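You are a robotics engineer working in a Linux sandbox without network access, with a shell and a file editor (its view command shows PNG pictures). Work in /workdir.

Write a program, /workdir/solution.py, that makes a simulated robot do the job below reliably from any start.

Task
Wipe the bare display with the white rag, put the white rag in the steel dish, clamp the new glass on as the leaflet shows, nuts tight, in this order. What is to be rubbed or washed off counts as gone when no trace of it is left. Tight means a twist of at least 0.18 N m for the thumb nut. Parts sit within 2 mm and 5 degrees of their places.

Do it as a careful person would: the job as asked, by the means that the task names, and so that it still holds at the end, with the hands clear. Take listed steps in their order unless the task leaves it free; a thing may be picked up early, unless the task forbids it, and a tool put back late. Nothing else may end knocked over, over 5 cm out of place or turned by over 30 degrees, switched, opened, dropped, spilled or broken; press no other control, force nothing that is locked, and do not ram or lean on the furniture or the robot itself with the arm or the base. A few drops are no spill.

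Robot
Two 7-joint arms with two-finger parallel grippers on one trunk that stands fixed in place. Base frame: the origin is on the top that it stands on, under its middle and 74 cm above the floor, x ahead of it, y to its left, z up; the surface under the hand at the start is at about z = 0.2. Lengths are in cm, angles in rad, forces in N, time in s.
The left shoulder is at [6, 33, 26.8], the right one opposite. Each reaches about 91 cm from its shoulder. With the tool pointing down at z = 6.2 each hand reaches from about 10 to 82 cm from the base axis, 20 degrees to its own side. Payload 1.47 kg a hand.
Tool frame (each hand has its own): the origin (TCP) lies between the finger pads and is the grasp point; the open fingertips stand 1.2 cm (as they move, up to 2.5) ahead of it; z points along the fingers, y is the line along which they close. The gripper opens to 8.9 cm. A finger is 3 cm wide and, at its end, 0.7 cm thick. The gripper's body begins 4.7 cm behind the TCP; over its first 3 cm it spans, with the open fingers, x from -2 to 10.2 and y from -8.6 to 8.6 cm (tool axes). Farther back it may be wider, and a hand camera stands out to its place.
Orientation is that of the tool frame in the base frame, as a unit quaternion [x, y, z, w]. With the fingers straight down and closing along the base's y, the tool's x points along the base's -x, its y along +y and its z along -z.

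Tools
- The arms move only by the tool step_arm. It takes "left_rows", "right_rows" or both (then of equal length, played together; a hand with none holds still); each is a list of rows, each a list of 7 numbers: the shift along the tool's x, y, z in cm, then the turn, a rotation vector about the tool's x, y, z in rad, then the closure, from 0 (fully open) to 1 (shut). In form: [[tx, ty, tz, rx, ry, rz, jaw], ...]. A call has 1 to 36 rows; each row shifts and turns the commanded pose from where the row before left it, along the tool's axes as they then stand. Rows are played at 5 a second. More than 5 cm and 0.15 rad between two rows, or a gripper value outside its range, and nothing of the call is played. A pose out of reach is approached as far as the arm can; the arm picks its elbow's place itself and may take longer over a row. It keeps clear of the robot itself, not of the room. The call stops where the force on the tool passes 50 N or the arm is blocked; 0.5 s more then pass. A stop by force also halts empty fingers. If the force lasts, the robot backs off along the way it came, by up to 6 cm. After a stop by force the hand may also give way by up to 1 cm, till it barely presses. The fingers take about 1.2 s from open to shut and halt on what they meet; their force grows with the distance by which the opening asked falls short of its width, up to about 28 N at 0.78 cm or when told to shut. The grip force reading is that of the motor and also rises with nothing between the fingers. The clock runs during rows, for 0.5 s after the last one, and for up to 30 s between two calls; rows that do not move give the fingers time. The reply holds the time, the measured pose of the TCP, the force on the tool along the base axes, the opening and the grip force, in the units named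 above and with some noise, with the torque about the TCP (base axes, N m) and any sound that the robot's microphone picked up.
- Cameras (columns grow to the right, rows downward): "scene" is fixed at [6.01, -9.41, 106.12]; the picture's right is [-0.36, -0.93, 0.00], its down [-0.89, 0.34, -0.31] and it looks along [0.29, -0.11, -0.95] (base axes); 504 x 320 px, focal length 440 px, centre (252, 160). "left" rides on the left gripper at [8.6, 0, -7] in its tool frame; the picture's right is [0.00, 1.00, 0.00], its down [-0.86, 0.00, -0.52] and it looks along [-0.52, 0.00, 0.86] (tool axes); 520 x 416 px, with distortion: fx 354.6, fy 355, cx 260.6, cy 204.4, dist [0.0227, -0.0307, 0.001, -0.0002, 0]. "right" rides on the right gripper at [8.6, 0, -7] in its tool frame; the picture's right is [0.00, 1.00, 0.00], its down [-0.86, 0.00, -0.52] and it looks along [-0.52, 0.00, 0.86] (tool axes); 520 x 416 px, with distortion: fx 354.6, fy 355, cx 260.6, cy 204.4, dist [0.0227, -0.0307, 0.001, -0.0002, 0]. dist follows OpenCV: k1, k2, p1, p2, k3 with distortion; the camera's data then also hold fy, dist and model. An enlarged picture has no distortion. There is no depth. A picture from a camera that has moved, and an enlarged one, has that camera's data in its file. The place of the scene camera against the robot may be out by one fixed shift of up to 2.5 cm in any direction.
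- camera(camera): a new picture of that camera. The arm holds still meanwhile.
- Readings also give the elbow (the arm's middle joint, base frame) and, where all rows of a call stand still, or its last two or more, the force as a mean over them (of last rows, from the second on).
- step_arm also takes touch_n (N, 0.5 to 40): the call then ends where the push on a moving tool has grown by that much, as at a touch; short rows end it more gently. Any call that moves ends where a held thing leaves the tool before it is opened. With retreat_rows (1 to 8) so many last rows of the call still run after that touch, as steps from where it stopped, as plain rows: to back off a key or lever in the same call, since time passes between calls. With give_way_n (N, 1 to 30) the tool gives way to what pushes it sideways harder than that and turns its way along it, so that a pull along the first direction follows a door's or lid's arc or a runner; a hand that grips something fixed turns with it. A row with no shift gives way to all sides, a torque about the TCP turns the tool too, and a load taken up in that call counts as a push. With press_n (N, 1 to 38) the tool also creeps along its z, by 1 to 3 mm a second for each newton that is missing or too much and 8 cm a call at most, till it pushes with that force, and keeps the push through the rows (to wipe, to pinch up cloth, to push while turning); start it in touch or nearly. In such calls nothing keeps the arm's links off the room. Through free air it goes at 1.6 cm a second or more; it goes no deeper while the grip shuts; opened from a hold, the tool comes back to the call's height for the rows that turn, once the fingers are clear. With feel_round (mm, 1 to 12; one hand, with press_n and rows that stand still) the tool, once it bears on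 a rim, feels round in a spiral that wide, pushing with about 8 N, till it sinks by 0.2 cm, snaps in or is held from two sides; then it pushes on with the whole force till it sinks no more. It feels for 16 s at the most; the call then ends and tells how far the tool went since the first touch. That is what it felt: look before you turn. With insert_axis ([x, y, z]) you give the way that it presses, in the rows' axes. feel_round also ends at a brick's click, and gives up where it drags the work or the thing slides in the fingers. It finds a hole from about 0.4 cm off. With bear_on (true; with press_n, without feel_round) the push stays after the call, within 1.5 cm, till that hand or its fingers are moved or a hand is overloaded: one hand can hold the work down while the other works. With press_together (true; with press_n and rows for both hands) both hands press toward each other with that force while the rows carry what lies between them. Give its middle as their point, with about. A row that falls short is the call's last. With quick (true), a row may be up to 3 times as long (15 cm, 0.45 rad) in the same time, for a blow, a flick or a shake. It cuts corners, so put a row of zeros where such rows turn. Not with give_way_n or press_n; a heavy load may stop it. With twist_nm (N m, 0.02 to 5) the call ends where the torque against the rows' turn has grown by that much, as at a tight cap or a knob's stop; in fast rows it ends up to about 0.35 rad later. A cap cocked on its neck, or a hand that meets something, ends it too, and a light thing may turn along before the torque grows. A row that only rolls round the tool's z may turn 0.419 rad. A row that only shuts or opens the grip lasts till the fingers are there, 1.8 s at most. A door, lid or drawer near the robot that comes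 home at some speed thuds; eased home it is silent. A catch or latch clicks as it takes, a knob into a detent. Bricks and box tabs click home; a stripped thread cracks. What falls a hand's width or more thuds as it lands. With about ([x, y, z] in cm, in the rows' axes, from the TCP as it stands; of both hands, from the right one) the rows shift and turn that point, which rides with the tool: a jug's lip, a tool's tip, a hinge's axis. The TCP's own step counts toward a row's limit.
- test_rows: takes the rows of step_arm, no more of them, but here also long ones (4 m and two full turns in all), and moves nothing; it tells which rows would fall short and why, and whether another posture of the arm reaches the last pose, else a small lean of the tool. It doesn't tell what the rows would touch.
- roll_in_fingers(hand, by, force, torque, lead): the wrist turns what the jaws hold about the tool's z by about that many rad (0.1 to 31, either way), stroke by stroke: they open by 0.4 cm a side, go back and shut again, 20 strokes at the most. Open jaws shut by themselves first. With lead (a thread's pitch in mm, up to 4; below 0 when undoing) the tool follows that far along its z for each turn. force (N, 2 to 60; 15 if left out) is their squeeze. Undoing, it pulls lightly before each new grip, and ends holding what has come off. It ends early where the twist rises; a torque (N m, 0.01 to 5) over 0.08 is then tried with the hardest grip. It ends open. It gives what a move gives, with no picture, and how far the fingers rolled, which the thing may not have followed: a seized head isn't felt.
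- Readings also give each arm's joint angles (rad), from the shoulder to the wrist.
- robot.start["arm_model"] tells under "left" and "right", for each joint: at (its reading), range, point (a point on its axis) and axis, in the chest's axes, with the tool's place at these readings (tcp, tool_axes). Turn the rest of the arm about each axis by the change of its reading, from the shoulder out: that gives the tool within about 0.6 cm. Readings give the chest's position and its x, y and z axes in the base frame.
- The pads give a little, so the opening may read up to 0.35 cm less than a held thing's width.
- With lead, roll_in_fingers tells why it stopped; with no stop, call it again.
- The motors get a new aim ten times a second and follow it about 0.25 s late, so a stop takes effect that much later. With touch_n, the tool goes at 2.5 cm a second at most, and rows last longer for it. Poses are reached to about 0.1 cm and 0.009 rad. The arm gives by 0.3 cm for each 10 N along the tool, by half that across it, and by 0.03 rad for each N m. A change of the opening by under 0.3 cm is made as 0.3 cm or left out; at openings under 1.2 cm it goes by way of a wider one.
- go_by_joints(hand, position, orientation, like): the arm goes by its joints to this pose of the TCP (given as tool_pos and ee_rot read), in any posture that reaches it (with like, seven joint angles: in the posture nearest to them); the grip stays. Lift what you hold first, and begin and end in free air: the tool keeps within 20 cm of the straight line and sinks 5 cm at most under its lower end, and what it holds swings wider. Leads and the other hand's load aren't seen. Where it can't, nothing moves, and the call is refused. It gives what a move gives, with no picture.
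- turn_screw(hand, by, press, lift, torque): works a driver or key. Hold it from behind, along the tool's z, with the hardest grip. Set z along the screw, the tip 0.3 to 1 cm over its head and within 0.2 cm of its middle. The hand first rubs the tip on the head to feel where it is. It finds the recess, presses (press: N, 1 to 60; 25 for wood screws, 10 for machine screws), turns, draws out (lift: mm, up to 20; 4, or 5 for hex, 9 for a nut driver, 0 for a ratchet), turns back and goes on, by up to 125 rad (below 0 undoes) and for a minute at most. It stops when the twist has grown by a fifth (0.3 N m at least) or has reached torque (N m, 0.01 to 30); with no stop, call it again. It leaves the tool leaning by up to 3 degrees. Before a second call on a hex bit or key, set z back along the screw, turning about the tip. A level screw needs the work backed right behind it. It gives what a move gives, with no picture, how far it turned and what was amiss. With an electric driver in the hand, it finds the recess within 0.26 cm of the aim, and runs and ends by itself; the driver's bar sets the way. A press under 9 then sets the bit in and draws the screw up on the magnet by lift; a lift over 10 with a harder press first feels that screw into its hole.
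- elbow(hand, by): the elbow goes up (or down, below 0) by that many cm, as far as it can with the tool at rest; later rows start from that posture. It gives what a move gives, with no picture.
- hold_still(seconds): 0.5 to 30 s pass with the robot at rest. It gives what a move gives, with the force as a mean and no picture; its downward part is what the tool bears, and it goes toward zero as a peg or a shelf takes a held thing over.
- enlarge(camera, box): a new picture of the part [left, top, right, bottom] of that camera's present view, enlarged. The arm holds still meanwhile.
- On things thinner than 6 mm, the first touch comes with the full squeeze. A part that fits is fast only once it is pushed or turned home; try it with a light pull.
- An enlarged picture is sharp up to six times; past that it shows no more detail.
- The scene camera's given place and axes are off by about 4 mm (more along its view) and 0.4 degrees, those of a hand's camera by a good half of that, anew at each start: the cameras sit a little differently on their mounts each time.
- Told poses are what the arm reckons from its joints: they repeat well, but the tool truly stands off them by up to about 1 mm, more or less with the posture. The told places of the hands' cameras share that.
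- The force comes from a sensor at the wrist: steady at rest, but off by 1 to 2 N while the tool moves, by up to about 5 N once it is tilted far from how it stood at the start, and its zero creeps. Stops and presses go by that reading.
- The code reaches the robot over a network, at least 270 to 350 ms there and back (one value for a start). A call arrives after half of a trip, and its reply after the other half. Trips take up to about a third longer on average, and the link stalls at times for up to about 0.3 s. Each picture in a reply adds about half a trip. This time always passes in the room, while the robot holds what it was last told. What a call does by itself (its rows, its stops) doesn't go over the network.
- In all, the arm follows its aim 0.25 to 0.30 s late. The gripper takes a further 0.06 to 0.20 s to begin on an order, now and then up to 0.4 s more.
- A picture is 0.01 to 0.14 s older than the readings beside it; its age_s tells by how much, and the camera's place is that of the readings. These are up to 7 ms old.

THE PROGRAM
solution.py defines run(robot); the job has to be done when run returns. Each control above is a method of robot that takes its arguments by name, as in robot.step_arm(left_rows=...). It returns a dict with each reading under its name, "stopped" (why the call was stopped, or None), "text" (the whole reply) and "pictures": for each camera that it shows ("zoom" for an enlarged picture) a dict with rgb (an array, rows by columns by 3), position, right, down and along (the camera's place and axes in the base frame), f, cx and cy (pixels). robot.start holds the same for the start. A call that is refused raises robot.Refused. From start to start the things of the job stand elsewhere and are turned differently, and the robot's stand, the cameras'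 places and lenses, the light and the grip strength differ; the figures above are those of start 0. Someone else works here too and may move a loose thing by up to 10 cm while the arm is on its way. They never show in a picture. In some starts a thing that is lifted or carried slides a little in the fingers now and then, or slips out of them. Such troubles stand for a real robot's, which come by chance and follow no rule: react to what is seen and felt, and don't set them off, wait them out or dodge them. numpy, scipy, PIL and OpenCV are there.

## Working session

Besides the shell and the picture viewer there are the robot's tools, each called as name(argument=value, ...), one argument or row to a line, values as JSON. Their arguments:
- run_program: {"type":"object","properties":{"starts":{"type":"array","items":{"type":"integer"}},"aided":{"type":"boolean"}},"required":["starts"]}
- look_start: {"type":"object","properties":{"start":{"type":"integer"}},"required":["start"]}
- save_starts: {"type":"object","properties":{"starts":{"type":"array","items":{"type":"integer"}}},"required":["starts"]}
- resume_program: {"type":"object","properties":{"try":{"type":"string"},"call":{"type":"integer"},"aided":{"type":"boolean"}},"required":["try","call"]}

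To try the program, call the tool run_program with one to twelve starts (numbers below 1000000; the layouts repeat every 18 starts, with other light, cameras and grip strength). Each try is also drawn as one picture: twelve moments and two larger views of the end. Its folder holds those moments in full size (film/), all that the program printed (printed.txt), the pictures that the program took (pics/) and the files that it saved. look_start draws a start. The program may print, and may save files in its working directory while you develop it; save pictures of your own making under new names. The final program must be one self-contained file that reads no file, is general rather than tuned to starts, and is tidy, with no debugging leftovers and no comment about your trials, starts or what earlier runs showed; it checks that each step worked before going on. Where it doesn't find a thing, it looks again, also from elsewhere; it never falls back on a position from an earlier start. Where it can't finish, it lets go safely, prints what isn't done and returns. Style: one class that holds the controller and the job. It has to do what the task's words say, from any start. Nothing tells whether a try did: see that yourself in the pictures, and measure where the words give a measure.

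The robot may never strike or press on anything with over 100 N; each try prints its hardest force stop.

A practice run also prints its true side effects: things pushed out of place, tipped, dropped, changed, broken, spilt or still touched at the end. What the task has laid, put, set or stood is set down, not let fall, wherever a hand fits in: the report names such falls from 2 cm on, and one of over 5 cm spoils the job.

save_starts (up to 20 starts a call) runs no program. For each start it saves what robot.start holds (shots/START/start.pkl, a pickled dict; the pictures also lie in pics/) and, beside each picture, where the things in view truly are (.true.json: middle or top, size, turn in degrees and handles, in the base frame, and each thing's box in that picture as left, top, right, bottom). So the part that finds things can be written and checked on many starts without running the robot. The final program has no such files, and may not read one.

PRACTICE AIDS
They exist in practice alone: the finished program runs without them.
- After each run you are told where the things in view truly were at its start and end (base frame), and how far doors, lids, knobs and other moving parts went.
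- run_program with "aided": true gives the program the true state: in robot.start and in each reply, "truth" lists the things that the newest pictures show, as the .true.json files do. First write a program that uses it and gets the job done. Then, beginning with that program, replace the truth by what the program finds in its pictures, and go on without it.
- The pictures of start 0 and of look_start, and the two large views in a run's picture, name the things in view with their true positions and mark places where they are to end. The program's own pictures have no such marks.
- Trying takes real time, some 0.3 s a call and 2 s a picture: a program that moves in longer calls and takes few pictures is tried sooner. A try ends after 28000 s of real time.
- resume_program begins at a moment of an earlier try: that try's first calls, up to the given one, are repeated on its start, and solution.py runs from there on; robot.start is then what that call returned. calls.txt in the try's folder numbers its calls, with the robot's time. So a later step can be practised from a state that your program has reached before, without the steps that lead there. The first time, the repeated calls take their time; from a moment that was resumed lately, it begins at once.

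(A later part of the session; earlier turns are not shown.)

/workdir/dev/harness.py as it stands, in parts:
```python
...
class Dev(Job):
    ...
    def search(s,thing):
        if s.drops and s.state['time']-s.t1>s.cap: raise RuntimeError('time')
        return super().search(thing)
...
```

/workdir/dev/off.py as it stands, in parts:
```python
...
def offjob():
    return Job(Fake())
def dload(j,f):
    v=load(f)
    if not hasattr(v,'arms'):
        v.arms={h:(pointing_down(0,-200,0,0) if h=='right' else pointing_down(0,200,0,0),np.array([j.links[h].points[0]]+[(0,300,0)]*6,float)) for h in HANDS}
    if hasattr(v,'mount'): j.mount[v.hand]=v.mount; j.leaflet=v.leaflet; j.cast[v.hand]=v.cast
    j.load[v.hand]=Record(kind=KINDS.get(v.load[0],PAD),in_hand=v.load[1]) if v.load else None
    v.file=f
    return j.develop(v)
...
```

```bash
cd /workdir && cat src/g_job.py; cat dev/build.sh; cat dev/harness.py
```

```text
    # ------------------------------------------------------------------ the job

    def over_face(self, arm, display, aside):
        """With the rag in the hand, go to where the camera sees the display's whole face."""
        poses = [at_height(self.lying(display), 21.0) @ pointing_down(0, 0, 0, turn) @ frame((-2.2, aside, 0))
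                 for turn in (0.0, np.pi)]
        self.go(arm, max(poses, key=lambda pose: min(self.room_at(arm, pose, 1.0), 3.0)
                         - 0.2 * abs(wrap(heading_of(pose) - heading_of(self.aim[arm[0]])))))

    def inspect_face(self, display):
        """Take the rag to the display and look at its face from two sides; returns the arm and the face."""
        for _ in range(5):
            arm = self.fetch(self.all_of(RAG)[0], self.turned(DISPLAY, lifted(self.lying(display), DISPLAY.size[2])))
            self.over_face(arm, display, 5.5)
            first, before = self.look(arm[0]), display.pose
            self.over_face(arm, display, -5.5)
            second = self.look(arm[0])
            if self.still_there(display, second) and refound(first, DISPLAY, before).support > 0.5:
                return arm, face_of([first, second], display.pose)
        raise RuntimeError("the display could not be seen well")

    def wipe_display(self):
        """Wipe three times, and on while a trace of the smear shows."""
        display = self.all_of(DISPLAY)[0]
        arm, face = self.inspect_face(display)
        self.smear = face if self.smear is None else self.smear
        faces = []
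        for count in range(6):
            self.rub(arm, lifted(self.lying(display), DISPLAY.size[2]), count % 2)
            arm, face = self.inspect_face(display)
            faces.append(face)
            if len(faces) >= 3 and smear_left(self.smear, np.min(faces, 0)) < 0.1:
                return
        print("A trace may be left on the display.")

    def rub(self, arm, face, reverse):
        """One round of zigzag strokes over the face, from its middle to either end."""
        hand, bare = arm[0], face[2, 3] + fingertip(self.width(arm[0]))
        poses = [at_height(face, HOVER) @ pointing_down(0, 0, 0, np.pi * turn) for turn in (reverse, 1 - reverse)]
        self.go(arm, max(poses, key=lambda pose: min(self.room_at(arm, at_height(pose, bare), 1.0), 4.0)))
        if not self.lower(hand, bare + 0.3, step=0.3, force=2.5):
            raise RuntimeError("too little of the rag stands out of the fingers")
        stops = [(0.0, 0.0)]
        for end in (1, -1):
            stops += [(end * along, across) for along in (1.6, 3.2, 3.2) for across in (1.7, -1.7)] + [(0.0, 0.0)]
        rows = [row for a, b in zip(stops, stops[1:]) for row in self.rows(hand, level(*a, 0), level(*b, 0), 0.9)]
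        for first in range(0, len(rows), 24):
            stopped = self.call("step_arm", **{hand + "_rows": rows[first:first + 24]}, press_n=4)["stopped"]
            self.aim[hand] = self.tool(hand)
            if stopped or self.tool(hand)[2, 3] < bare - 0.1:
                raise RuntimeError("the rag did not glide over the display")
        self.rise(hand)

    def stow_rag(self):
        """Lay the rag into the dish, the fingers opening along it."""
        rag, dish = self.all_of(RAG)[0], self.all_of(DISH)[0]
        for _ in range(5):
            floors = self.turned(DISH, self.lying(dish) @ level(0, 0, 0.4, np.pi / 2))
            arm = self.fetch(rag, floors)
            hand, best = arm[0], self.best_goal(arm, rag, floors)[0]
            self.go(arm, at_height(floors[best] @ inverse(rag.in_hand), 18.0) @ frame((-1.5, 0, 0)))
            if self.still_there(dish, self.look(hand)):
                break
        else:
            raise RuntimeError("the dish could not be seen well")
        self.go(arm, pointing_down(*dish.pose[:2, 3], HOVER, heading_of(self.aim[hand])))
        self.lower(hand, floors[0][2, 3] + fingertip(self.width(hand)) + 0.3, step=0.3, force=2.5)
        self.release(hand, 6.0)
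        self.slide(hand, lifted(self.aim[hand], 4.0))
        view = self.look(hand)
        if not self.note(rag, sightings([view], RAG, rag.pose, 8.0)):
            self.search(rag)
        self.still_there(dish, view)
        if np.any(np.abs(inverse(dish.pose) @ rag.pose)[:2, 3] > (3.0, 2.5)):
            raise RuntimeError("the rag does not lie in the dish")

    def place_on_jig(self, thing, along, turns):
        """Put a part into its place on the jig's axis, with one of these turns."""
        def goals(hand):
            return [self.jig[hand] @ level(along, 0, thing.kind.seat, turn) for turn in turns]

        arm = self.fetch(thing, goals("right"))
        goal = goals(arm[0])[self.best_goal(arm, thing, goals(arm[0]))[0]]
        self.insert(arm, goal)
        self.release(arm[0])
        if not self.sits_at(thing, arm[0], goal):
            thing.upset = True
            raise RuntimeError(f"the {thing.kind.name} does not sit in its place")
        thing.pose = goal

    def turn_nut(self, nut, along, turns=None):
        """Run a nut down its stud by so many turns or, without a number, till it is tight; returns the hand."""
        options = [(self.room_at(arm, pose, 4.0), arm, pose) for arm in ARMS for turn in np.arange(8) * np.pi / 4
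                   for pose in [self.jig[arm[0]] @ pointing_down(along, 0, HOVER, turn)]]
        _, arm, pose = max(options, key=lambda option: min(option[0], 6.0) - 0.5 * ARMS.index(option[1]))
        hand = arm[0]
        self.park("left" if hand == "right" else "right")
        self.rise(hand)
        self.grip(hand, NUT.held + 1.2)
        self.go(arm, pose)
        if self.lower(hand, nut.pose[2, 3] + NUT.bite + fingertip(NUT.held), step=0.3):
            raise RuntimeError("the fingers met something at the nut")
        left, tight = 2 * np.pi * (turns or 9), False
        while left > 0.5 and not tight:
            reply = self.call("roll_in_fingers", hand=hand, by=min(left, 31.0), lead=STUD.pitch_mm,
                              torque=TIGHT_NUT.torque)
            self.aim[hand], self.opening[hand] = self.tool(hand), self.width(hand)
            tight = "torque" in (reply["stopped"] or "")
            if reply["stopped"] and not tight:
                raise RuntimeError(f"the nut could not be turned: {reply['stopped']}")
            left -= max(abs(reply["fingers rolled"]), 1.0)
            nut.pose = at_height(nut.pose, max(TIGHT_NUT.seat, nut.pose[2, 3] - abs(reply["fingers rolled"]) / 20 / np.pi))
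        self.rise(hand)
        if turns is None and not tight:
            raise RuntimeError("the nut does not come tight")
        return hand

    def secure_nut(self, nut, along):
        """Tighten a nut and see that it has come down onto its washer."""
        hand = self.turn_nut(nut, along)
        if not self.sits_at(nut, hand, self.jig[hand] @ level(along, 0, TIGHT_NUT.seat)):
            raise RuntimeError("the nut has not come down onto its washer")

    def recover(self):
        """After a mishap: set down what the hands hold and draw them up."""
        for hand in HANDS:
            if self.load[hand] is None and self.tool(hand)[2, 3] < HOVER - 0.5:
                self.grip(hand, min(self.width(hand) + 0.4, FULL_OPENING))
            self.rise(hand)
            if self.load[hand] is not None:
                self.put_aside((hand, self.style(hand)))

    def persist(self, step, *arguments):
        """Do a step, starting it afresh after a mishap. Returns whether it got done."""
        for attempt in range(6):
            try:
                if attempt:
                    self.recover()
                step(*arguments)
                return True
            except (RuntimeError, self.robot.Refused) as mishap:
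                print(f"Mishap: {mishap}.")
        return False

    def steps(self):
        """The job, as (what is to be done, method, arguments)."""
        yield "finding the things", self.survey
        for arm in ARMS[:2]:
            yield "measuring the jig", self.measure_jig, arm
        yield "wiping the display", self.wipe_display
        yield "putting the rag into the dish", self.stow_rag
        either_way, any_way = (0.0, np.pi), np.pi / 4 * np.array([0, 4, 2, 6, 1, 3, 5, 7])
        for kind, along, turns in ((GUIDE, -GUIDE_ALONG, [0.0]), (DISPLAY, 0, [np.pi]), (GLASS, 0, either_way),
                                   (PAD, 0, either_way), (PLATE, 0, either_way)):
            yield f"placing the {kind.name}", self.place_on_jig, self.all_of(kind)[0], along, turns
        studs = (-STUD.along, STUD.along)
        for kind in (WASHER, NUT):
            pair = sorted(self.all_of(kind), key=lambda thing: (inverse(self.jig["right"]) @ thing.pose)[0, 3])
            for thing, along in zip(pair, studs):
                yield f"placing a {kind.name}", self.place_on_jig, thing, along, any_way
        yield "running the first nut down", self.turn_nut, pair[0], studs[0], 5
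        yield "running the second nut down", self.turn_nut, pair[1], studs[1]
        for nut, along in zip(pair, studs):
            yield "tightening the nuts", self.secure_nut, nut, along

    def run(self):
        undone = next((what for what, *step in self.steps() if not self.persist(*step)), None)
        self.persist(self.recover)
        for hand in HANDS:
            self.persist(self.park, hand)
        print("The job is done." if undone is None else f"Not done: {undone}, and all that follows.")


def run(robot):
    Job(robot).run()
# build.sh [final | dev ["steps to skip"] ["{drops}"] | resume STATEFILE ["skip"] ["{drops}"]]
cd /workdir; cat src/*.py > dev/job.py
base() { cat dev/job.py; echo; echo "import sys,pickle,time,os; J=Record()"; sed -e '1,3d' -e 's/a,b,c=J.sightings,J.held_pose,J.fit/G=globals(); a,b,c=G["sightings"],G["held_pose"],G["fit"]/' -e 's/J.sightings,J.held_pose,J.fit=sightings,held_pose,fit/G.update(sightings=sightings,held_pose=held_pose,fit=fit)/' dev/harness.py; }
case "$1" in
 final) cp dev/job.py solution.py;;
 dev) { base; echo "def run(robot):"; echo "    j=make(robot); j.skip=\"$2\".split(); j.drops=dict($3)"; echo "    j.run()"; } > solution.py;;
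 resume) { base; python3 dev/resume.py "$2" "$3" "$4"; } > solution.py;;
esac
python3 -c "import ast;ast.parse(open('/workdir/solution.py').read())"
import sys,pickle,time,os; sys.path.insert(0,os.path.dirname(os.path.abspath(__file__)))
from job import *
import job as J
np.set_printoptions(precision=2,suppress=True,linewidth=200)
NAMES={'rag':'white rag','dish':'steel dish','end guide':'end guide','display':'bare display','glass':'cover glass','pad':'silicone pad','pressure plate':'pressure plate','washer':'nylon washer','nut':'thumb nut'}
def P(T): return '(%.2f %.2f %.2f %.1f° t%.1f)'%(*T[:3,3],np.degrees(heading_of(T)),np.degrees(tilt_of(T)))
class Dev(Job):
    count=0; tag='v'; skip=(); first=0; drops={}
    def __init__(s,robot):
        s.rng=np.random.default_rng(int(sum(np.asarray(p['rgb']).sum() for p in robot.start.get('pictures',{}).values()))); s.truth={}; s.t0=time.time(); s.seen=[]
        super().__init__(robot); s.note(robot.start)
    def note_truth(s,r):
        s.seen=r.get('truth') or []
        for t in s.seen:
            c=t.get('centre') or t.get('top'); s.truth[(t['name'],)+tuple(np.round(np.array(c[:2])/4))]=t
    def true(s,kind,pose):
        c=[t for t in s.seen if t['name']==NAMES.get(kind.name) and 'centre' in t]
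        if not c: return ''
        t=min(c,key=lambda t:np.hypot(*(np.array(t['centre'][:2])-pose[:2,3])))
        return 'TRUE %s %s y%s t%s'%(t['centre'][:2],t.get('foot_top_z'),t.get('yaw'),t.get('tilt'))
    def say(s,*a): print('[%6.1f|%5.0f]'%(s.state['time'],time.time()-s.t0),*a)
    def call(s,control,**a):
        try: r=super().call(control,**a)
        except s.robot.Refused as e:
            s.say('   REFUSED',control,str(e)[:200],{k:np.round(v,2).tolist() for k,v in a.items() if k in('position','like')}); raise
        except RuntimeError:
            s.say('   LOST in',control,s.state['stopped'],[s.state[h+'_tool_pos'] for h in HANDS],[s.width(h) for h in HANDS]); raise
        if control=='go_by_joints':
            d=np.abs(s.joints(a['hand'])-a['like']).max()
            if d>0.25: s.say('   posture off',d.round(2),np.array(a['like']),s.joints(a['hand']))
        if control=='roll_in_fingers': s.say('   roll',a['hand'],a['by'],r.get('fingers rolled'),r.get('strokes'),r['stopped'],P(s.tool(a['hand'])))
        elif r['stopped'] and not('touch_n' in a and 'as much as was asked' in r['stopped']): s.say('   STOPPED',control,r['stopped'][:200])
        if 'feel_round' in a: s.say('   FELT',{k:v for k,v in r.items() if not k.startswith(('left','right','chest','text','pict','time','stopped','truth'))})
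        return r
    def look(s,hand):
        v=super().look(hand); s.count+=1
        d={k:getattr(v,k) for k in('hand','tool','opening','told','focal','centre','lens','arms')}
        d.update(rgb=v.rgb.astype(np.uint8),truth=list(s.truth.values()),now=s.seen,time=s.state['time'],mount=s.mount[hand],leaflet=s.leaflet,jig=s.jig.get(hand),aim=s.aim[hand],cast=v.cast)
        d['load']=None if s.load[hand] is None else (s.load[hand].kind.name,s.load[hand].in_hand)
        pickle.dump(d,open(f'v{s.count:03d}_{s.tag}_{sys._getframe(1).f_code.co_name}.pkl','wb'))
        return v
    def persist(s,step,*a):
        k=[x.kind.name.split()[-1] for x in a if hasattr(x,'kind')]
        s.tag=k[0] if k else step.__name__.split('_')[-1]
        s.nstep=getattr(s,'nstep',-1)+1
        if s.nstep<s.first or step.__name__ in s.skip or (k and k[0] in s.skip): return True
        pickle.dump({n:getattr(s,n) for n in('things','jig','mount','cast','leaflet','mat','rest','smear','aim','opening','links','chest','state')}|{'state':{n:v for n,v in s.state.items() if n not in('pictures','text','truth')}},open(f'state{s.nstep:02d}.st','wb'))
        s.say('==',step.__name__,*k,'#%d'%s.nstep); s.t1=s.state['time']; s.late=0; ok=super().persist(step,*a)
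        if s.drops and not ok and s.nstep>2 and step.__name__ not in('recover','park'):
            print('Not done',step.__name__,*k); s.lenient=True; s.t1=s.state['time']; super().persist(s.recover); return True
        if step.__name__=='measure_jig': h=a[0][0]; s.say('  jig',P(s.jig[h]),s.mount[h][:3,3],np.degrees(turn_of(s.mount[h])))
        if step.__name__=='survey': s.say('  leaflet',s.leaflet is not None and P(s.leaflet))
        return ok
    def note(s,thing,found=None):
        if found is None: return s.note_truth(thing)
        ok=super().note(thing,found); found=sorted(found,key=lambda x:-x.score-x.support); who=sys._getframe(1).f_code.co_name
        s.say('  '+who,s.count,thing.kind.name,ok,P(thing.pose) if thing.pose is not None else None,' '.join('%.2f+%.2f/%.2f'%(x.score,x.support,x.seen) for x in found[:3]),[round(x.area) for x in found if hasattr(x,'area')] or '',s.true(thing.kind,thing.pose) if who!='survey' and thing.pose is not None else '')
        return ok
    def confirm(s,thing,view):
        ok=super().confirm(thing,view)
        if thing.examined: f=FITS[-1]; s.say('  verify',s.count,ok,P(f.pose),'%.2f/%.2f'%(f.support,f.seen))
        return ok
    def search(s,thing):
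        if s.drops and s.state['time']-s.t1>s.cap: raise RuntimeError('time')
        return super().search(thing)
    lenient=False
    def fetch(s,*a):
        if s.drops and s.state['time']-s.t1>s.cap: raise RuntimeError('time')
        return super().fetch(*a)
    cap=170
    def take(s,thing,plan):
        s.say('  take',plan.arm,P(plan.pose),'open %.1f merit %.2f'%(plan.opening,plan.merit),'off %.1f'%-plan.in_hand[0,3],'FEEL'*int(plan.feel),'RELAY'*plan.relay); super().take(thing,plan)
        if s.rng.random()<s.drops.get(thing.kind.name.split()[-1],0) and not getattr(thing,'dropped',0):
            thing.dropped=1; h=plan.arm[0]; share=s.rng.choice([0,0,.3,.6,1.0]); p=s.tool(h).copy(); j=s.jig[h]
            p[:2,3]+=share*((j[:2,3]+s.rng.normal(0,2,2) if not thing.kind.soft else s.all_of(DISPLAY)[0].pose[:2,3])-p[:2,3])
            if share: s.travel(plan.arm,p)
            else: s.slide(h,lifted(s.aim[h],-s.rng.uniform(0,3)))
            s.say('  DROP',share,P(s.tool(h))); QUIET.append(1)
            jaw=max(0,1-(thing.kind.size[1]*(not thing.kind.soft)+0.8+2*thing.kind.soft)/8.89); was=1-s.opening[h]/8.89
            way=j[:3,3]-s.tool(h)[:3,3]; way[2]=0; way=(way/np.linalg.norm(way))@s.tool(h)[:3,:3]*(s.rng.uniform(0.5,3) if 0<share<1 else 0)
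            rows=[[*map(float,way),0,0,0,float(np.clip(x,0,1))] for x in (was,jaw,jaw,jaw)]
            s.robot.step_arm(**{h+'_rows':rows}); s.call('hold_still',seconds=0.6) if 0 else None
            s.state.update(s.robot.hold_still(seconds=0.6)); s.aim[h]=s.tool(h); s.slide(h,s.aim[h])
    def grip(s,hand,o):
        w=super().grip(hand,o)
        if w>o+0.15 or sys._getframe(1).f_code.co_name=='take': s.say('  grip',w,s.state[hand+'_grasp_force'],P(s.tool(hand)),s.state[hand+'_wrist_force'])
        return w
    def lower(s,hand,z,*a,**k):
        t=super().lower(hand,z,*a,**k); L=s.load[hand]
        if t or L: s.say('  lower to %.2f'%z,'touch' if t else 'free','%.2f'%s.tool(hand)[2,3],'part %.2f'%(s.tool(hand)@L.in_hand)[2,3] if L else '')
        return t
    def check_hold(s,hand):
        L=s.load[hand]; before=L.in_hand
        try: return super().check_hold(hand)
        finally:
            f=HELD[-1]; s.say('  hold',s.count,P(inverse(before)@inverse(s.tool(hand))@f.raw),'%.2f/%.2f'%(f.support,f.seen),'at',P(f.raw),s.true(L.kind,f.raw))
    def sits_at(s,thing,hand,goal):
        ok=super().sits_at(thing,hand,goal); f=FITS[-1]
        s.say('  sits',s.count,ok,P(inverse(goal)@f.pose),'%.2f/%.2f'%(f.support,f.seen),s.true(thing.kind,goal)); return ok or s.lenient or bool(set(s.skip)&set('display glass pad plate washer'.split()))
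    def inspect_face(s,d):
        arm,face=super().inspect_face(d); np.save(f'face{s.count:03d}.npy',face)
        if s.smear is not None: s.faces=getattr(s,'faces',[])+[face]; s.say('  smear %.3f %.3f'%(smear_left(s.smear,face),smear_left(s.smear,np.min(s.faces,0))))
        return arm,face
    def put_aside(s,arm,goals=None):
        t=s.load[arm[0]]; super().put_aside(arm,goals); s.say('  aside',P(t.pose))
QUIET=[];SEEN=[];HELD=[];FITS=[]
def _wrap():
    a,b,c=J.sightings,J.held_pose,J.fit
    def sightings(*x,**k): r=a(*x,**k); SEEN.extend(r); SEEN.sort(key=lambda s:-s.score-s.support); return r
    def held_pose(*x,**k): r=b(*x,**k); r.raw=r.pose; HELD.append(r); return r
    def fit(*x,**k): r=c(*x,**k); FITS[:]=[r]; return r
    J.sightings,J.held_pose,J.fit=sightings,held_pose,fit
class Spy:
    def __init__(s,r): s.r=r; s.job=None
    def __getattr__(s,n):
        a=getattr(s.r,n)
        if n in('camera','enlarge'):
            def f(**k):
                r=a(**k); s.job.note(r); return r
            return f
        return a
class Tee:
    def __init__(s): s.f=open('log.txt','w',buffering=1); s.o=sys.stdout; s.on=False
    def write(s,t):
        s.f.write(t)
        if t.startswith(('Not done','The job')) or (t.startswith('Mishap') and not QUIET): s.o.write(t+'\n')
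    def flush(s): pass
def make(robot,cls=Dev):
    sys.stdout=Tee(); _wrap()
    sp=Spy(robot); j=cls(sp); sp.job=j; return j
def load(f):
    d=pickle.load(open(f,'rb')); d['rgb']=d['rgb'].astype(np.float32); return Record(**d)
```

```bash
cd /workdir && for d in runs/*/; do f=$d/log.txt; [ -f $f ] || continue; grep -q DROP $f && continue; n=$(grep -c "==" $f); echo "$(basename $d) steps=$n $(grep -h 'Mishap' $f | sed 's/Mishap: the //' | sort | uniq -c | tr -s ' ' | tr '\n' ';' | cut -c1-200)"; done | grep -v "steps=[0-9] " | cut -c1-230; cat dev/m9.py; cat dev/off.py; cat dev/m7.py
```

```text
021_start0 steps=11  6 fingers did not close on the glass.;
021_start1 steps=11  5 fingers did not close on the glass.; 1 glass slipped out of the fingers.;
021_start12 steps=21  1 nut hangs askew in the fingers.;
021_start7 steps=11  6 fingers did not close on the glass.;
022_start108 steps=21 
022_start109 steps=21 
022_start111 steps=21 
022_start112 steps=21  1 fingers met something at the pad.;
022_start115 steps=13  6 fingers did not close on the pressure plate.;
022_start117 steps=21  1 fingers did not close on the end guide.;
022_start118 steps=21  1 fingers did not close on the nut.;
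022_start119 steps=21  1 nut could not be turned: it turns too hard, or the strokes slip, at about 0.22 N m.;
022_start121 steps=21  1 fingers did not close on the end guide.;
022_start122 steps=21  1 pad does not sit in its place.;
022_start124 steps=21  1 fingers did not close on the washer.;
022_start125 steps=21 
024_start128 steps=21 
024_start131 steps=14  6 fingers did not close on the washer.;
024_start132 steps=21 
024_start133 steps=21 
024_start134 steps=21  1 washer slipped out of the fingers.;
024_start138 steps=21  1 nut hangs askew in the fingers.;
024_start141 steps=14  1 display slipped out of the fingers.; 6 fingers did not close on the washer.;
024_start142 steps=21 
024_start145 steps=21 
024_start151 steps=21 
024_start159 steps=21  2 fingers did not close on the washer.; 1 nut could not be turned: it turns too hard, or the strokes slip, at about 0.26 N m.; 1 washer slipped out of the fingers.;
024_start177 steps=14  6 fingers did not close on the washer.;
026_start306 steps=15  5 nut could not be taken up.; 1 nut slipped out of the fingers.;
027_start400 steps=21 
027_start401 steps=21  1 display slipped out of the fingers.;
027_start402 steps=21  1 washer does not sit well in the fingers.;
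027_start403 steps=21  1 pad slipped out of the fingers.;
027_start404 steps=21 
027_start405 steps=21 
027_start406 steps=21  1 fingers met something at the end guide.;
027_start407 steps=21  2 washer slipped out of the fingers.;
027_start408 steps=21  1 glass does not sit in its place.; 1 nut could not be turned: it turns too hard, or the strokes slip, at about 0.21 N m.;
027_start409 steps=21  1 end guide slipped out of the fingers.; 1 nut hangs askew in the fingers.;
027_start410 steps=21  1 display slipped out of the fingers.;
027_start411 steps=21  1 nut could not be turned: it turns too hard, or the strokes slip, at about 0.25 N m.; 1 pressure plate could not be taken up.; 1 pressure plate slipped out of the fingers.; 1 washer slipped out of t
from off import *
j=offjob(); ims=[]
def crop(run,n,name,pick,half=2.6):
    v=dload(j,glob.glob(f'/workdir/runs/{run}/v{n:03d}_*')[0])
    t=[t for t in v.now if t['name']==name]
    t=min(t,key=lambda t:np.hypot(*(np.array(t['centre'][:2])-(v.tool[:2,3] if pick is None else pick))))
    c=project(v,np.array(t['centre'],float)); r=half*pixels_per_cm(v,level(*t['centre']))
    im=cv2.getRectSubPix(np.clip(v.rgb*1.3,0,255)[...,::-1].astype(np.uint8),(int(2*r),int(2*r)),tuple(map(float,c)))
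    im=cv2.resize(im,(250,250),interpolation=cv2.INTER_CUBIC); cv2.putText(im,f"{run[-3:]}/{n} t{t['tilt']} y{t['yaw']:.0f}",(3,14),0,0.5,(255,255,255),1); return im
if __name__=='__main__':
    A=sys.argv[1:]
    for a in A:
        run,ns,*k=a.split(':')
        for n in ns.split(','): ims.append(crop(run,int(n),k[0] if k else 'thumb nut',None,5 if k else 2.6))
    grid(ims,6)
from harness import *
import glob,os
START=pickle.load(open('/workdir/shots/0/start.pkl','rb'))
class Fake:
    start=START
    class Refused(Exception): pass
KINDS={k.name:k for k in (BED,RAG,DISH,GUIDE,DISPLAY,GLASS,PAD,PLATE,WASHER,NUT)}
def offjob():
    return Job(Fake())
def dload(j,f):
    v=load(f)
    if not hasattr(v,'arms'):
        v.arms={h:(pointing_down(0,-200,0,0) if h=='right' else pointing_down(0,200,0,0),np.array([j.links[h].points[0]]+[(0,300,0)]*6,float)) for h in HANDS}
    if hasattr(v,'mount'): j.mount[v.hand]=v.mount; j.leaflet=v.leaflet; j.cast[v.hand]=v.cast
    j.load[v.hand]=Record(kind=KINDS.get(v.load[0],PAD),in_hand=v.load[1]) if v.load else None
    v.file=f
    return j.develop(v)
def truths(v,kind,now=False):
    if kind is BED:
        r=[t for t in v.truth if t['name']=='white rag'][0]['centre']; return [level(round(r[0]-10.9),round(r[1]+6.4),1.4,np.pi/2)]
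    return [level(*t['centre'][:2],np.mean(t.get('foot_top_z',[.2,2.1]))-kind.size[2]/2,np.radians(t.get('yaw',0))+(np.pi if kind is GUIDE else 0)) for t in (v.now if now else v.truth) if t['name']==NAMES[kind.name]]
def draw(v,kind,pose,im=None,sc=1):
    if im is None: im=cv2.resize(np.ascontiguousarray(np.clip(v.rgb*1.3,0,255)[...,::-1]).astype(np.uint8),None,fx=sc,fy=sc,interpolation=cv2.INTER_CUBIC)
    e=find_edges(v,kind,pose,0.05)
    for p,w,o,s in zip(project(v,apply(pose,e.points)),e.weight,e.offset,e.seen):
        cv2.circle(im,tuple(np.round(((p+.5)*sc-.5)*8).astype(int)),8,(0,255,0) if w>0.15 and abs(o)<1.2 else (0,0,255) if s else (255,0,255),-1,cv2.LINE_AA,3)
    return im
def grid(ims,cols,f='/workdir/dev/m.png'):
    ims=list(ims)
    while len(ims)%cols: ims.append(ims[0]*0)
    cv2.imwrite(f,np.vstack([np.hstack(ims[i:i+cols]) for i in range(0,len(ims),cols)]))
RUNS=sorted(glob.glob('/workdir/runs/01[78]_*'))
from off import *
import time
j=offjob(); j.mat=slab(200,200)
C=[('027',411,(44,46),PLATE),('027',411,(43,47),PLATE),('027',411,(45,46),PLATE),('026',303,(23,24),GLASS),('026',307,(23,24),GLASS),('026',313,(19,20),DISPLAY),('026',314,(25,26),GLASS),('026',305,(30,31),PAD),('024',141,(30,31),DISPLAY),('027',411,(84,85),WASHER),('027',406,(25,26),GUIDE)]
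for b,run,ns,kind in C:
    V=[dload(j,glob.glob(f'/workdir/runs/{b}_start{run}/v{n:03d}_*')[0]) for n in ns]; v=V[-1]
    t=[t for t in v.now if t['name']==NAMES[kind.name]]
    t=min(t,key=lambda t:np.hypot(*(np.array(t['centre'][:2])-v.tool[:2,3]))); t0=time.time()
    g=[]; t1=time.time()
    F=[s for p in rough_poses(V,kind,level(t['centre'][0]+2,t['centre'][1]-2,0),[]) for s in tumbled(V,kind,p)]; b=max(F,key=lambda s:s.score+s.support)
    c=b.pose@frame((0,0,kind.size[2]/2))
    print(run,ns,kind.name,' '.join('%.2f@%.1f'%(s.score,np.hypot(*(s.pose[:2,3]-t['centre'][:2]))) for s in g),'|',' '.join('%.2f+%.2f'%(s.score,s.support) for s in F),(c[:3,3]-t['centre']).round(2),'tilt %.0f/%s'%(np.degrees(tilt_of(c)),t['tilt']),'%.1f %.1fs'%(t1-t0,time.time()-t1))
```

```bash
cd /workdir/dev && python3 m9.py 028_start420:74,75,76,77 028_start428:75,76,81,82 028_start422:112,113 028_start424:90,91,111,112 028_start429:74,75 "028_start424:15,16:end guide" && python3 - <<'E'
from off import *
j=offjob()
for run,n,name in (('028_start420',75,'thumb nut'),('028_start424',91,'thumb nut'),('028_start429',75,'thumb nut'),('028_start422',113,'thumb nut'),('028_start424',112,'thumb nut'),('028_start424',16,'end guide')):
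    v=dload(j,glob.glob(f'/workdir/runs/{run}/v{n:03d}_*')[0])
    print(run,n,[ {k:t[k] for k in t if k not in('box','name')} for t in v.now if t['name']==name])
E
```

```text
028_start420 75 [{'centre': [23.0, -34.6, 5.5], 'size': [2.8, 2.8, 1.4], 'yaw': -179.0, 'tilt': 0, 'foot_top_z': [4.8, 6.2]}, {'centre': [30.1, 7.6, 0.9], 'size': [2.8, 2.8, 1.4], 'yaw': -72.0, 'tilt': 180, 'foot_top_z': [0.2, 1.6]}]
028_start424 91 [{'centre': [43.4, 9.8, 0.9], 'size': [2.8, 2.8, 1.4], 'yaw': -111.0, 'tilt': 0, 'foot_top_z': [0.2, 1.6]}, {'centre': [36.5, -17.8, 1.5], 'size': [2.8, 2.8, 1.4], 'yaw': 89.0, 'tilt': 90, 'foot_top_z': [-0.3, 3.3]}]
028_start429 75 [{'centre': [35.5, -16.1, 1.5], 'size': [2.8, 2.8, 1.4], 'yaw': 98.0, 'tilt': 90, 'foot_top_z': [-0.3, 3.3]}, {'centre': [53.4, 0.3, 0.9], 'size': [2.8, 2.8, 1.4], 'yaw': 134.0, 'tilt': 0, 'foot_top_z': [0.2, 1.6]}]
028_start422 113 [{'centre': [-140.0, -37.2, -73.3], 'size': [2.8, 2.8, 1.4], 'yaw': -140.0, 'tilt': 180, 'foot_top_z': [-74.0, -72.6]}, {'centre': [34.5, -13.6, 1.5], 'size': [2.8, 2.8, 1.4], 'yaw': 71.0, 'tilt': 144, 'foot_top_z': [-0.1, 3.2]}]
028_start424 112 [{'centre': [28.0, -22.4, 4.4], 'size': [2.8, 2.8, 1.4], 'yaw': -111.0, 'tilt': 40, 'foot_top_z': [2.7, 6.1]}, {'centre': [36.5, -17.8, 1.5], 'size': [2.8, 2.8, 1.4], 'yaw': 89.0, 'tilt': 90, 'foot_top_z': [-0.3, 3.3]}]
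028_start424 16 [{'centre': [42.7, -42.2, 1.8], 'size': [3.2, 6.8, 1.2], 'yaw': -81.0, 'tilt': 90, 'foot_top_z': [0.2, 3.5]}]
```

View /workdir/dev/m.png

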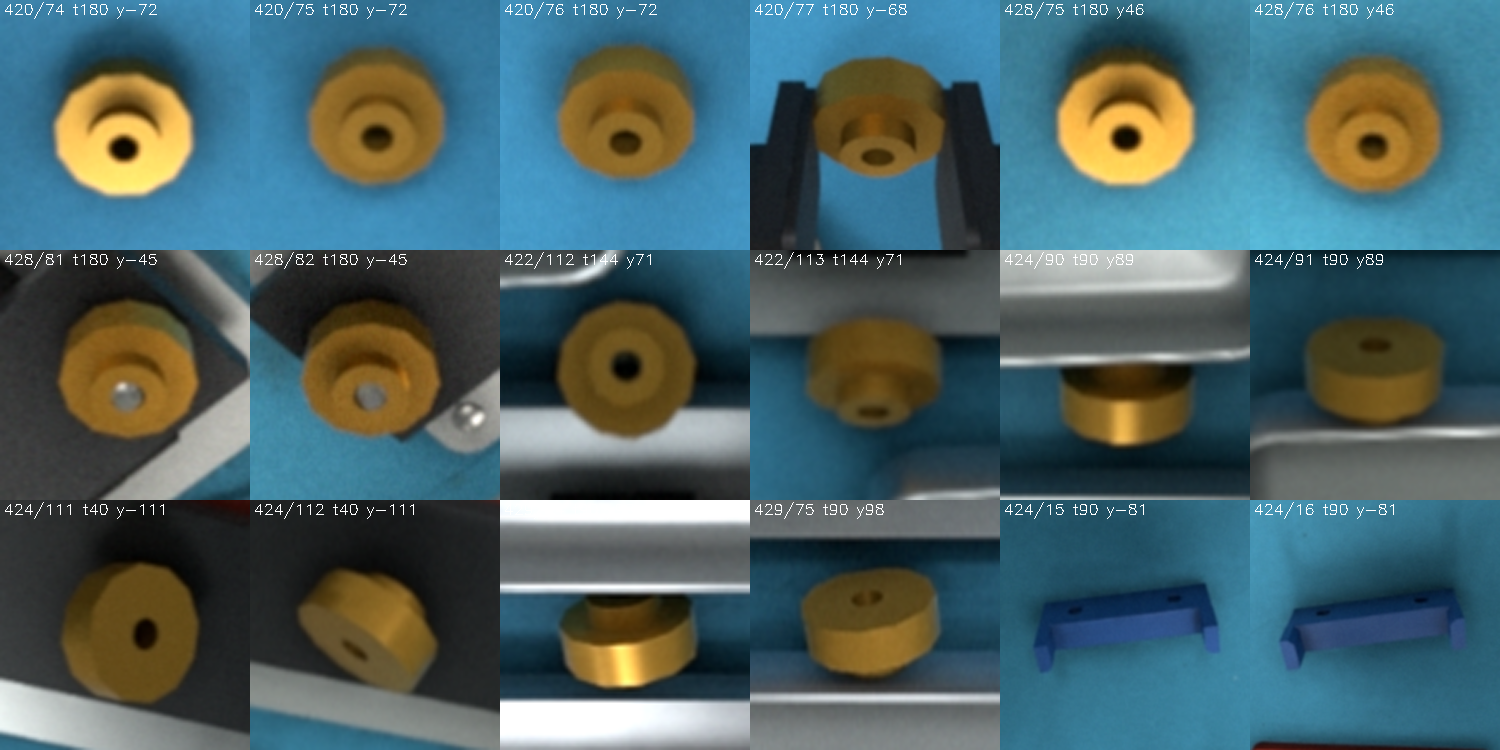

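```bash
cd /workdir && cat dev/ed.py && grep -n "\.points\|\.normals\|\.rim\|\.wall\|edge_pixels\|visible_edges" src/*.py dev/off.py dev/harness.py | grep -v "links\[" | cut -c1-150; python3 - <<'E'
import glob,re,collections,numpy as np
W=collections.defaultdict(list)
for f in glob.glob('/workdir/runs/02[78]_*/log.txt'):
    k=None; L=open(f).read().split('\n')
    for i,l in enumerate(L):
        m=re.search(r'== (\S+) ?(\w*)',l)
        if m: k=m.group(2) or m.group(1)
        m=re.search(r'  grip ([\d.]+)',l)
        if m and any('take' in x for x in L[max(0,i-3):i]): W[k].append(float(m.group(1)))
for k,v in W.items(): print(k,len(v),np.percentile(v,[0,5,25,50,75,95,100]).round(2))
E
```

```text
def sub(path,*pairs):
    p='/workdir/'+path; s=open(p).read()
    for a,b in zip(pairs[::2],pairs[1::2]):
        assert s.count(a)==1,(path,s.count(a),a[:80])
        s=s.replace(a,b)
    open(p,'w').write(s)
def between(path,start,end,new):
    p='/workdir/'+path; s=open(p).read(); i=s.index(start); k=s.index(end,i) if end else len(s)
    open(p,'w').write(s[:i]+new+s[k:])
src/b_sight.py:113:def visible_edges(view, kind, pose):
src/b_sight.py:118:    points, normals = kind.points.copy(), kind.normals
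src/b_sight.py:121:    side = lean * kind.wall * pixels_per_cm(view, pose) * (np.arange(len(points)) < kind.rim)
src/b_sight.py:123:    points[(side > 0) & ~crease, 2] -= kind.wall
src/b_sight.py:124:    feet = points[crease] - (0, 0, kind.wall)
src/b_sight.py:128:def edge_pixels(view, pose, points, normals):
src/b_sight.py:143:        points, normals, crease = visible_edges(view, kind, pose)
src/b_sight.py:144:        across = edge_pixels(view, pose, points, normals)[1]
src/b_sight.py:157:    points, normals, crease = visible_edges(view, kind, pose)
src/b_sight.py:158:    pixels, across = edge_pixels(view, pose, points, normals)
src/b_sight.py:179:    return ((project(view, apply(pose, edges.points), camera) - edges.found) * edges.across).sum(1)
src/c_motion.py:63:        for point, axis, angle in zip(links.points, links.axes, joints - links.zero):
dev/off.py:25:    for p,w,o,s in zip(project(v,apply(pose,e.points)),e.weight,e.offset,e.seen):
wipe_display 12 [0.96 0.98 1.04 1.05 1.07 1.09 1.1 ]
guide 33 [6.15 6.79 6.8  6.8  6.8  6.81 8.15]
display 45 [5.08 5.23 5.67 5.68 5.72 6.27 7.08]
glass 47 [5.08 5.15 5.67 5.68 5.69 6.68 7.13]
pad 33 [5.35 5.35 5.36 5.36 5.38 5.4  5.4 ]
plate 36 [4.12 4.99 5.   5.   5.01 5.04 6.4 ]
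washer 62 [1.37 1.83 1.86 1.92 1.99 2.03 3.46]
nut 82 [2.55 2.58 2.6  2.75 2.79 2.81 2.88]
```

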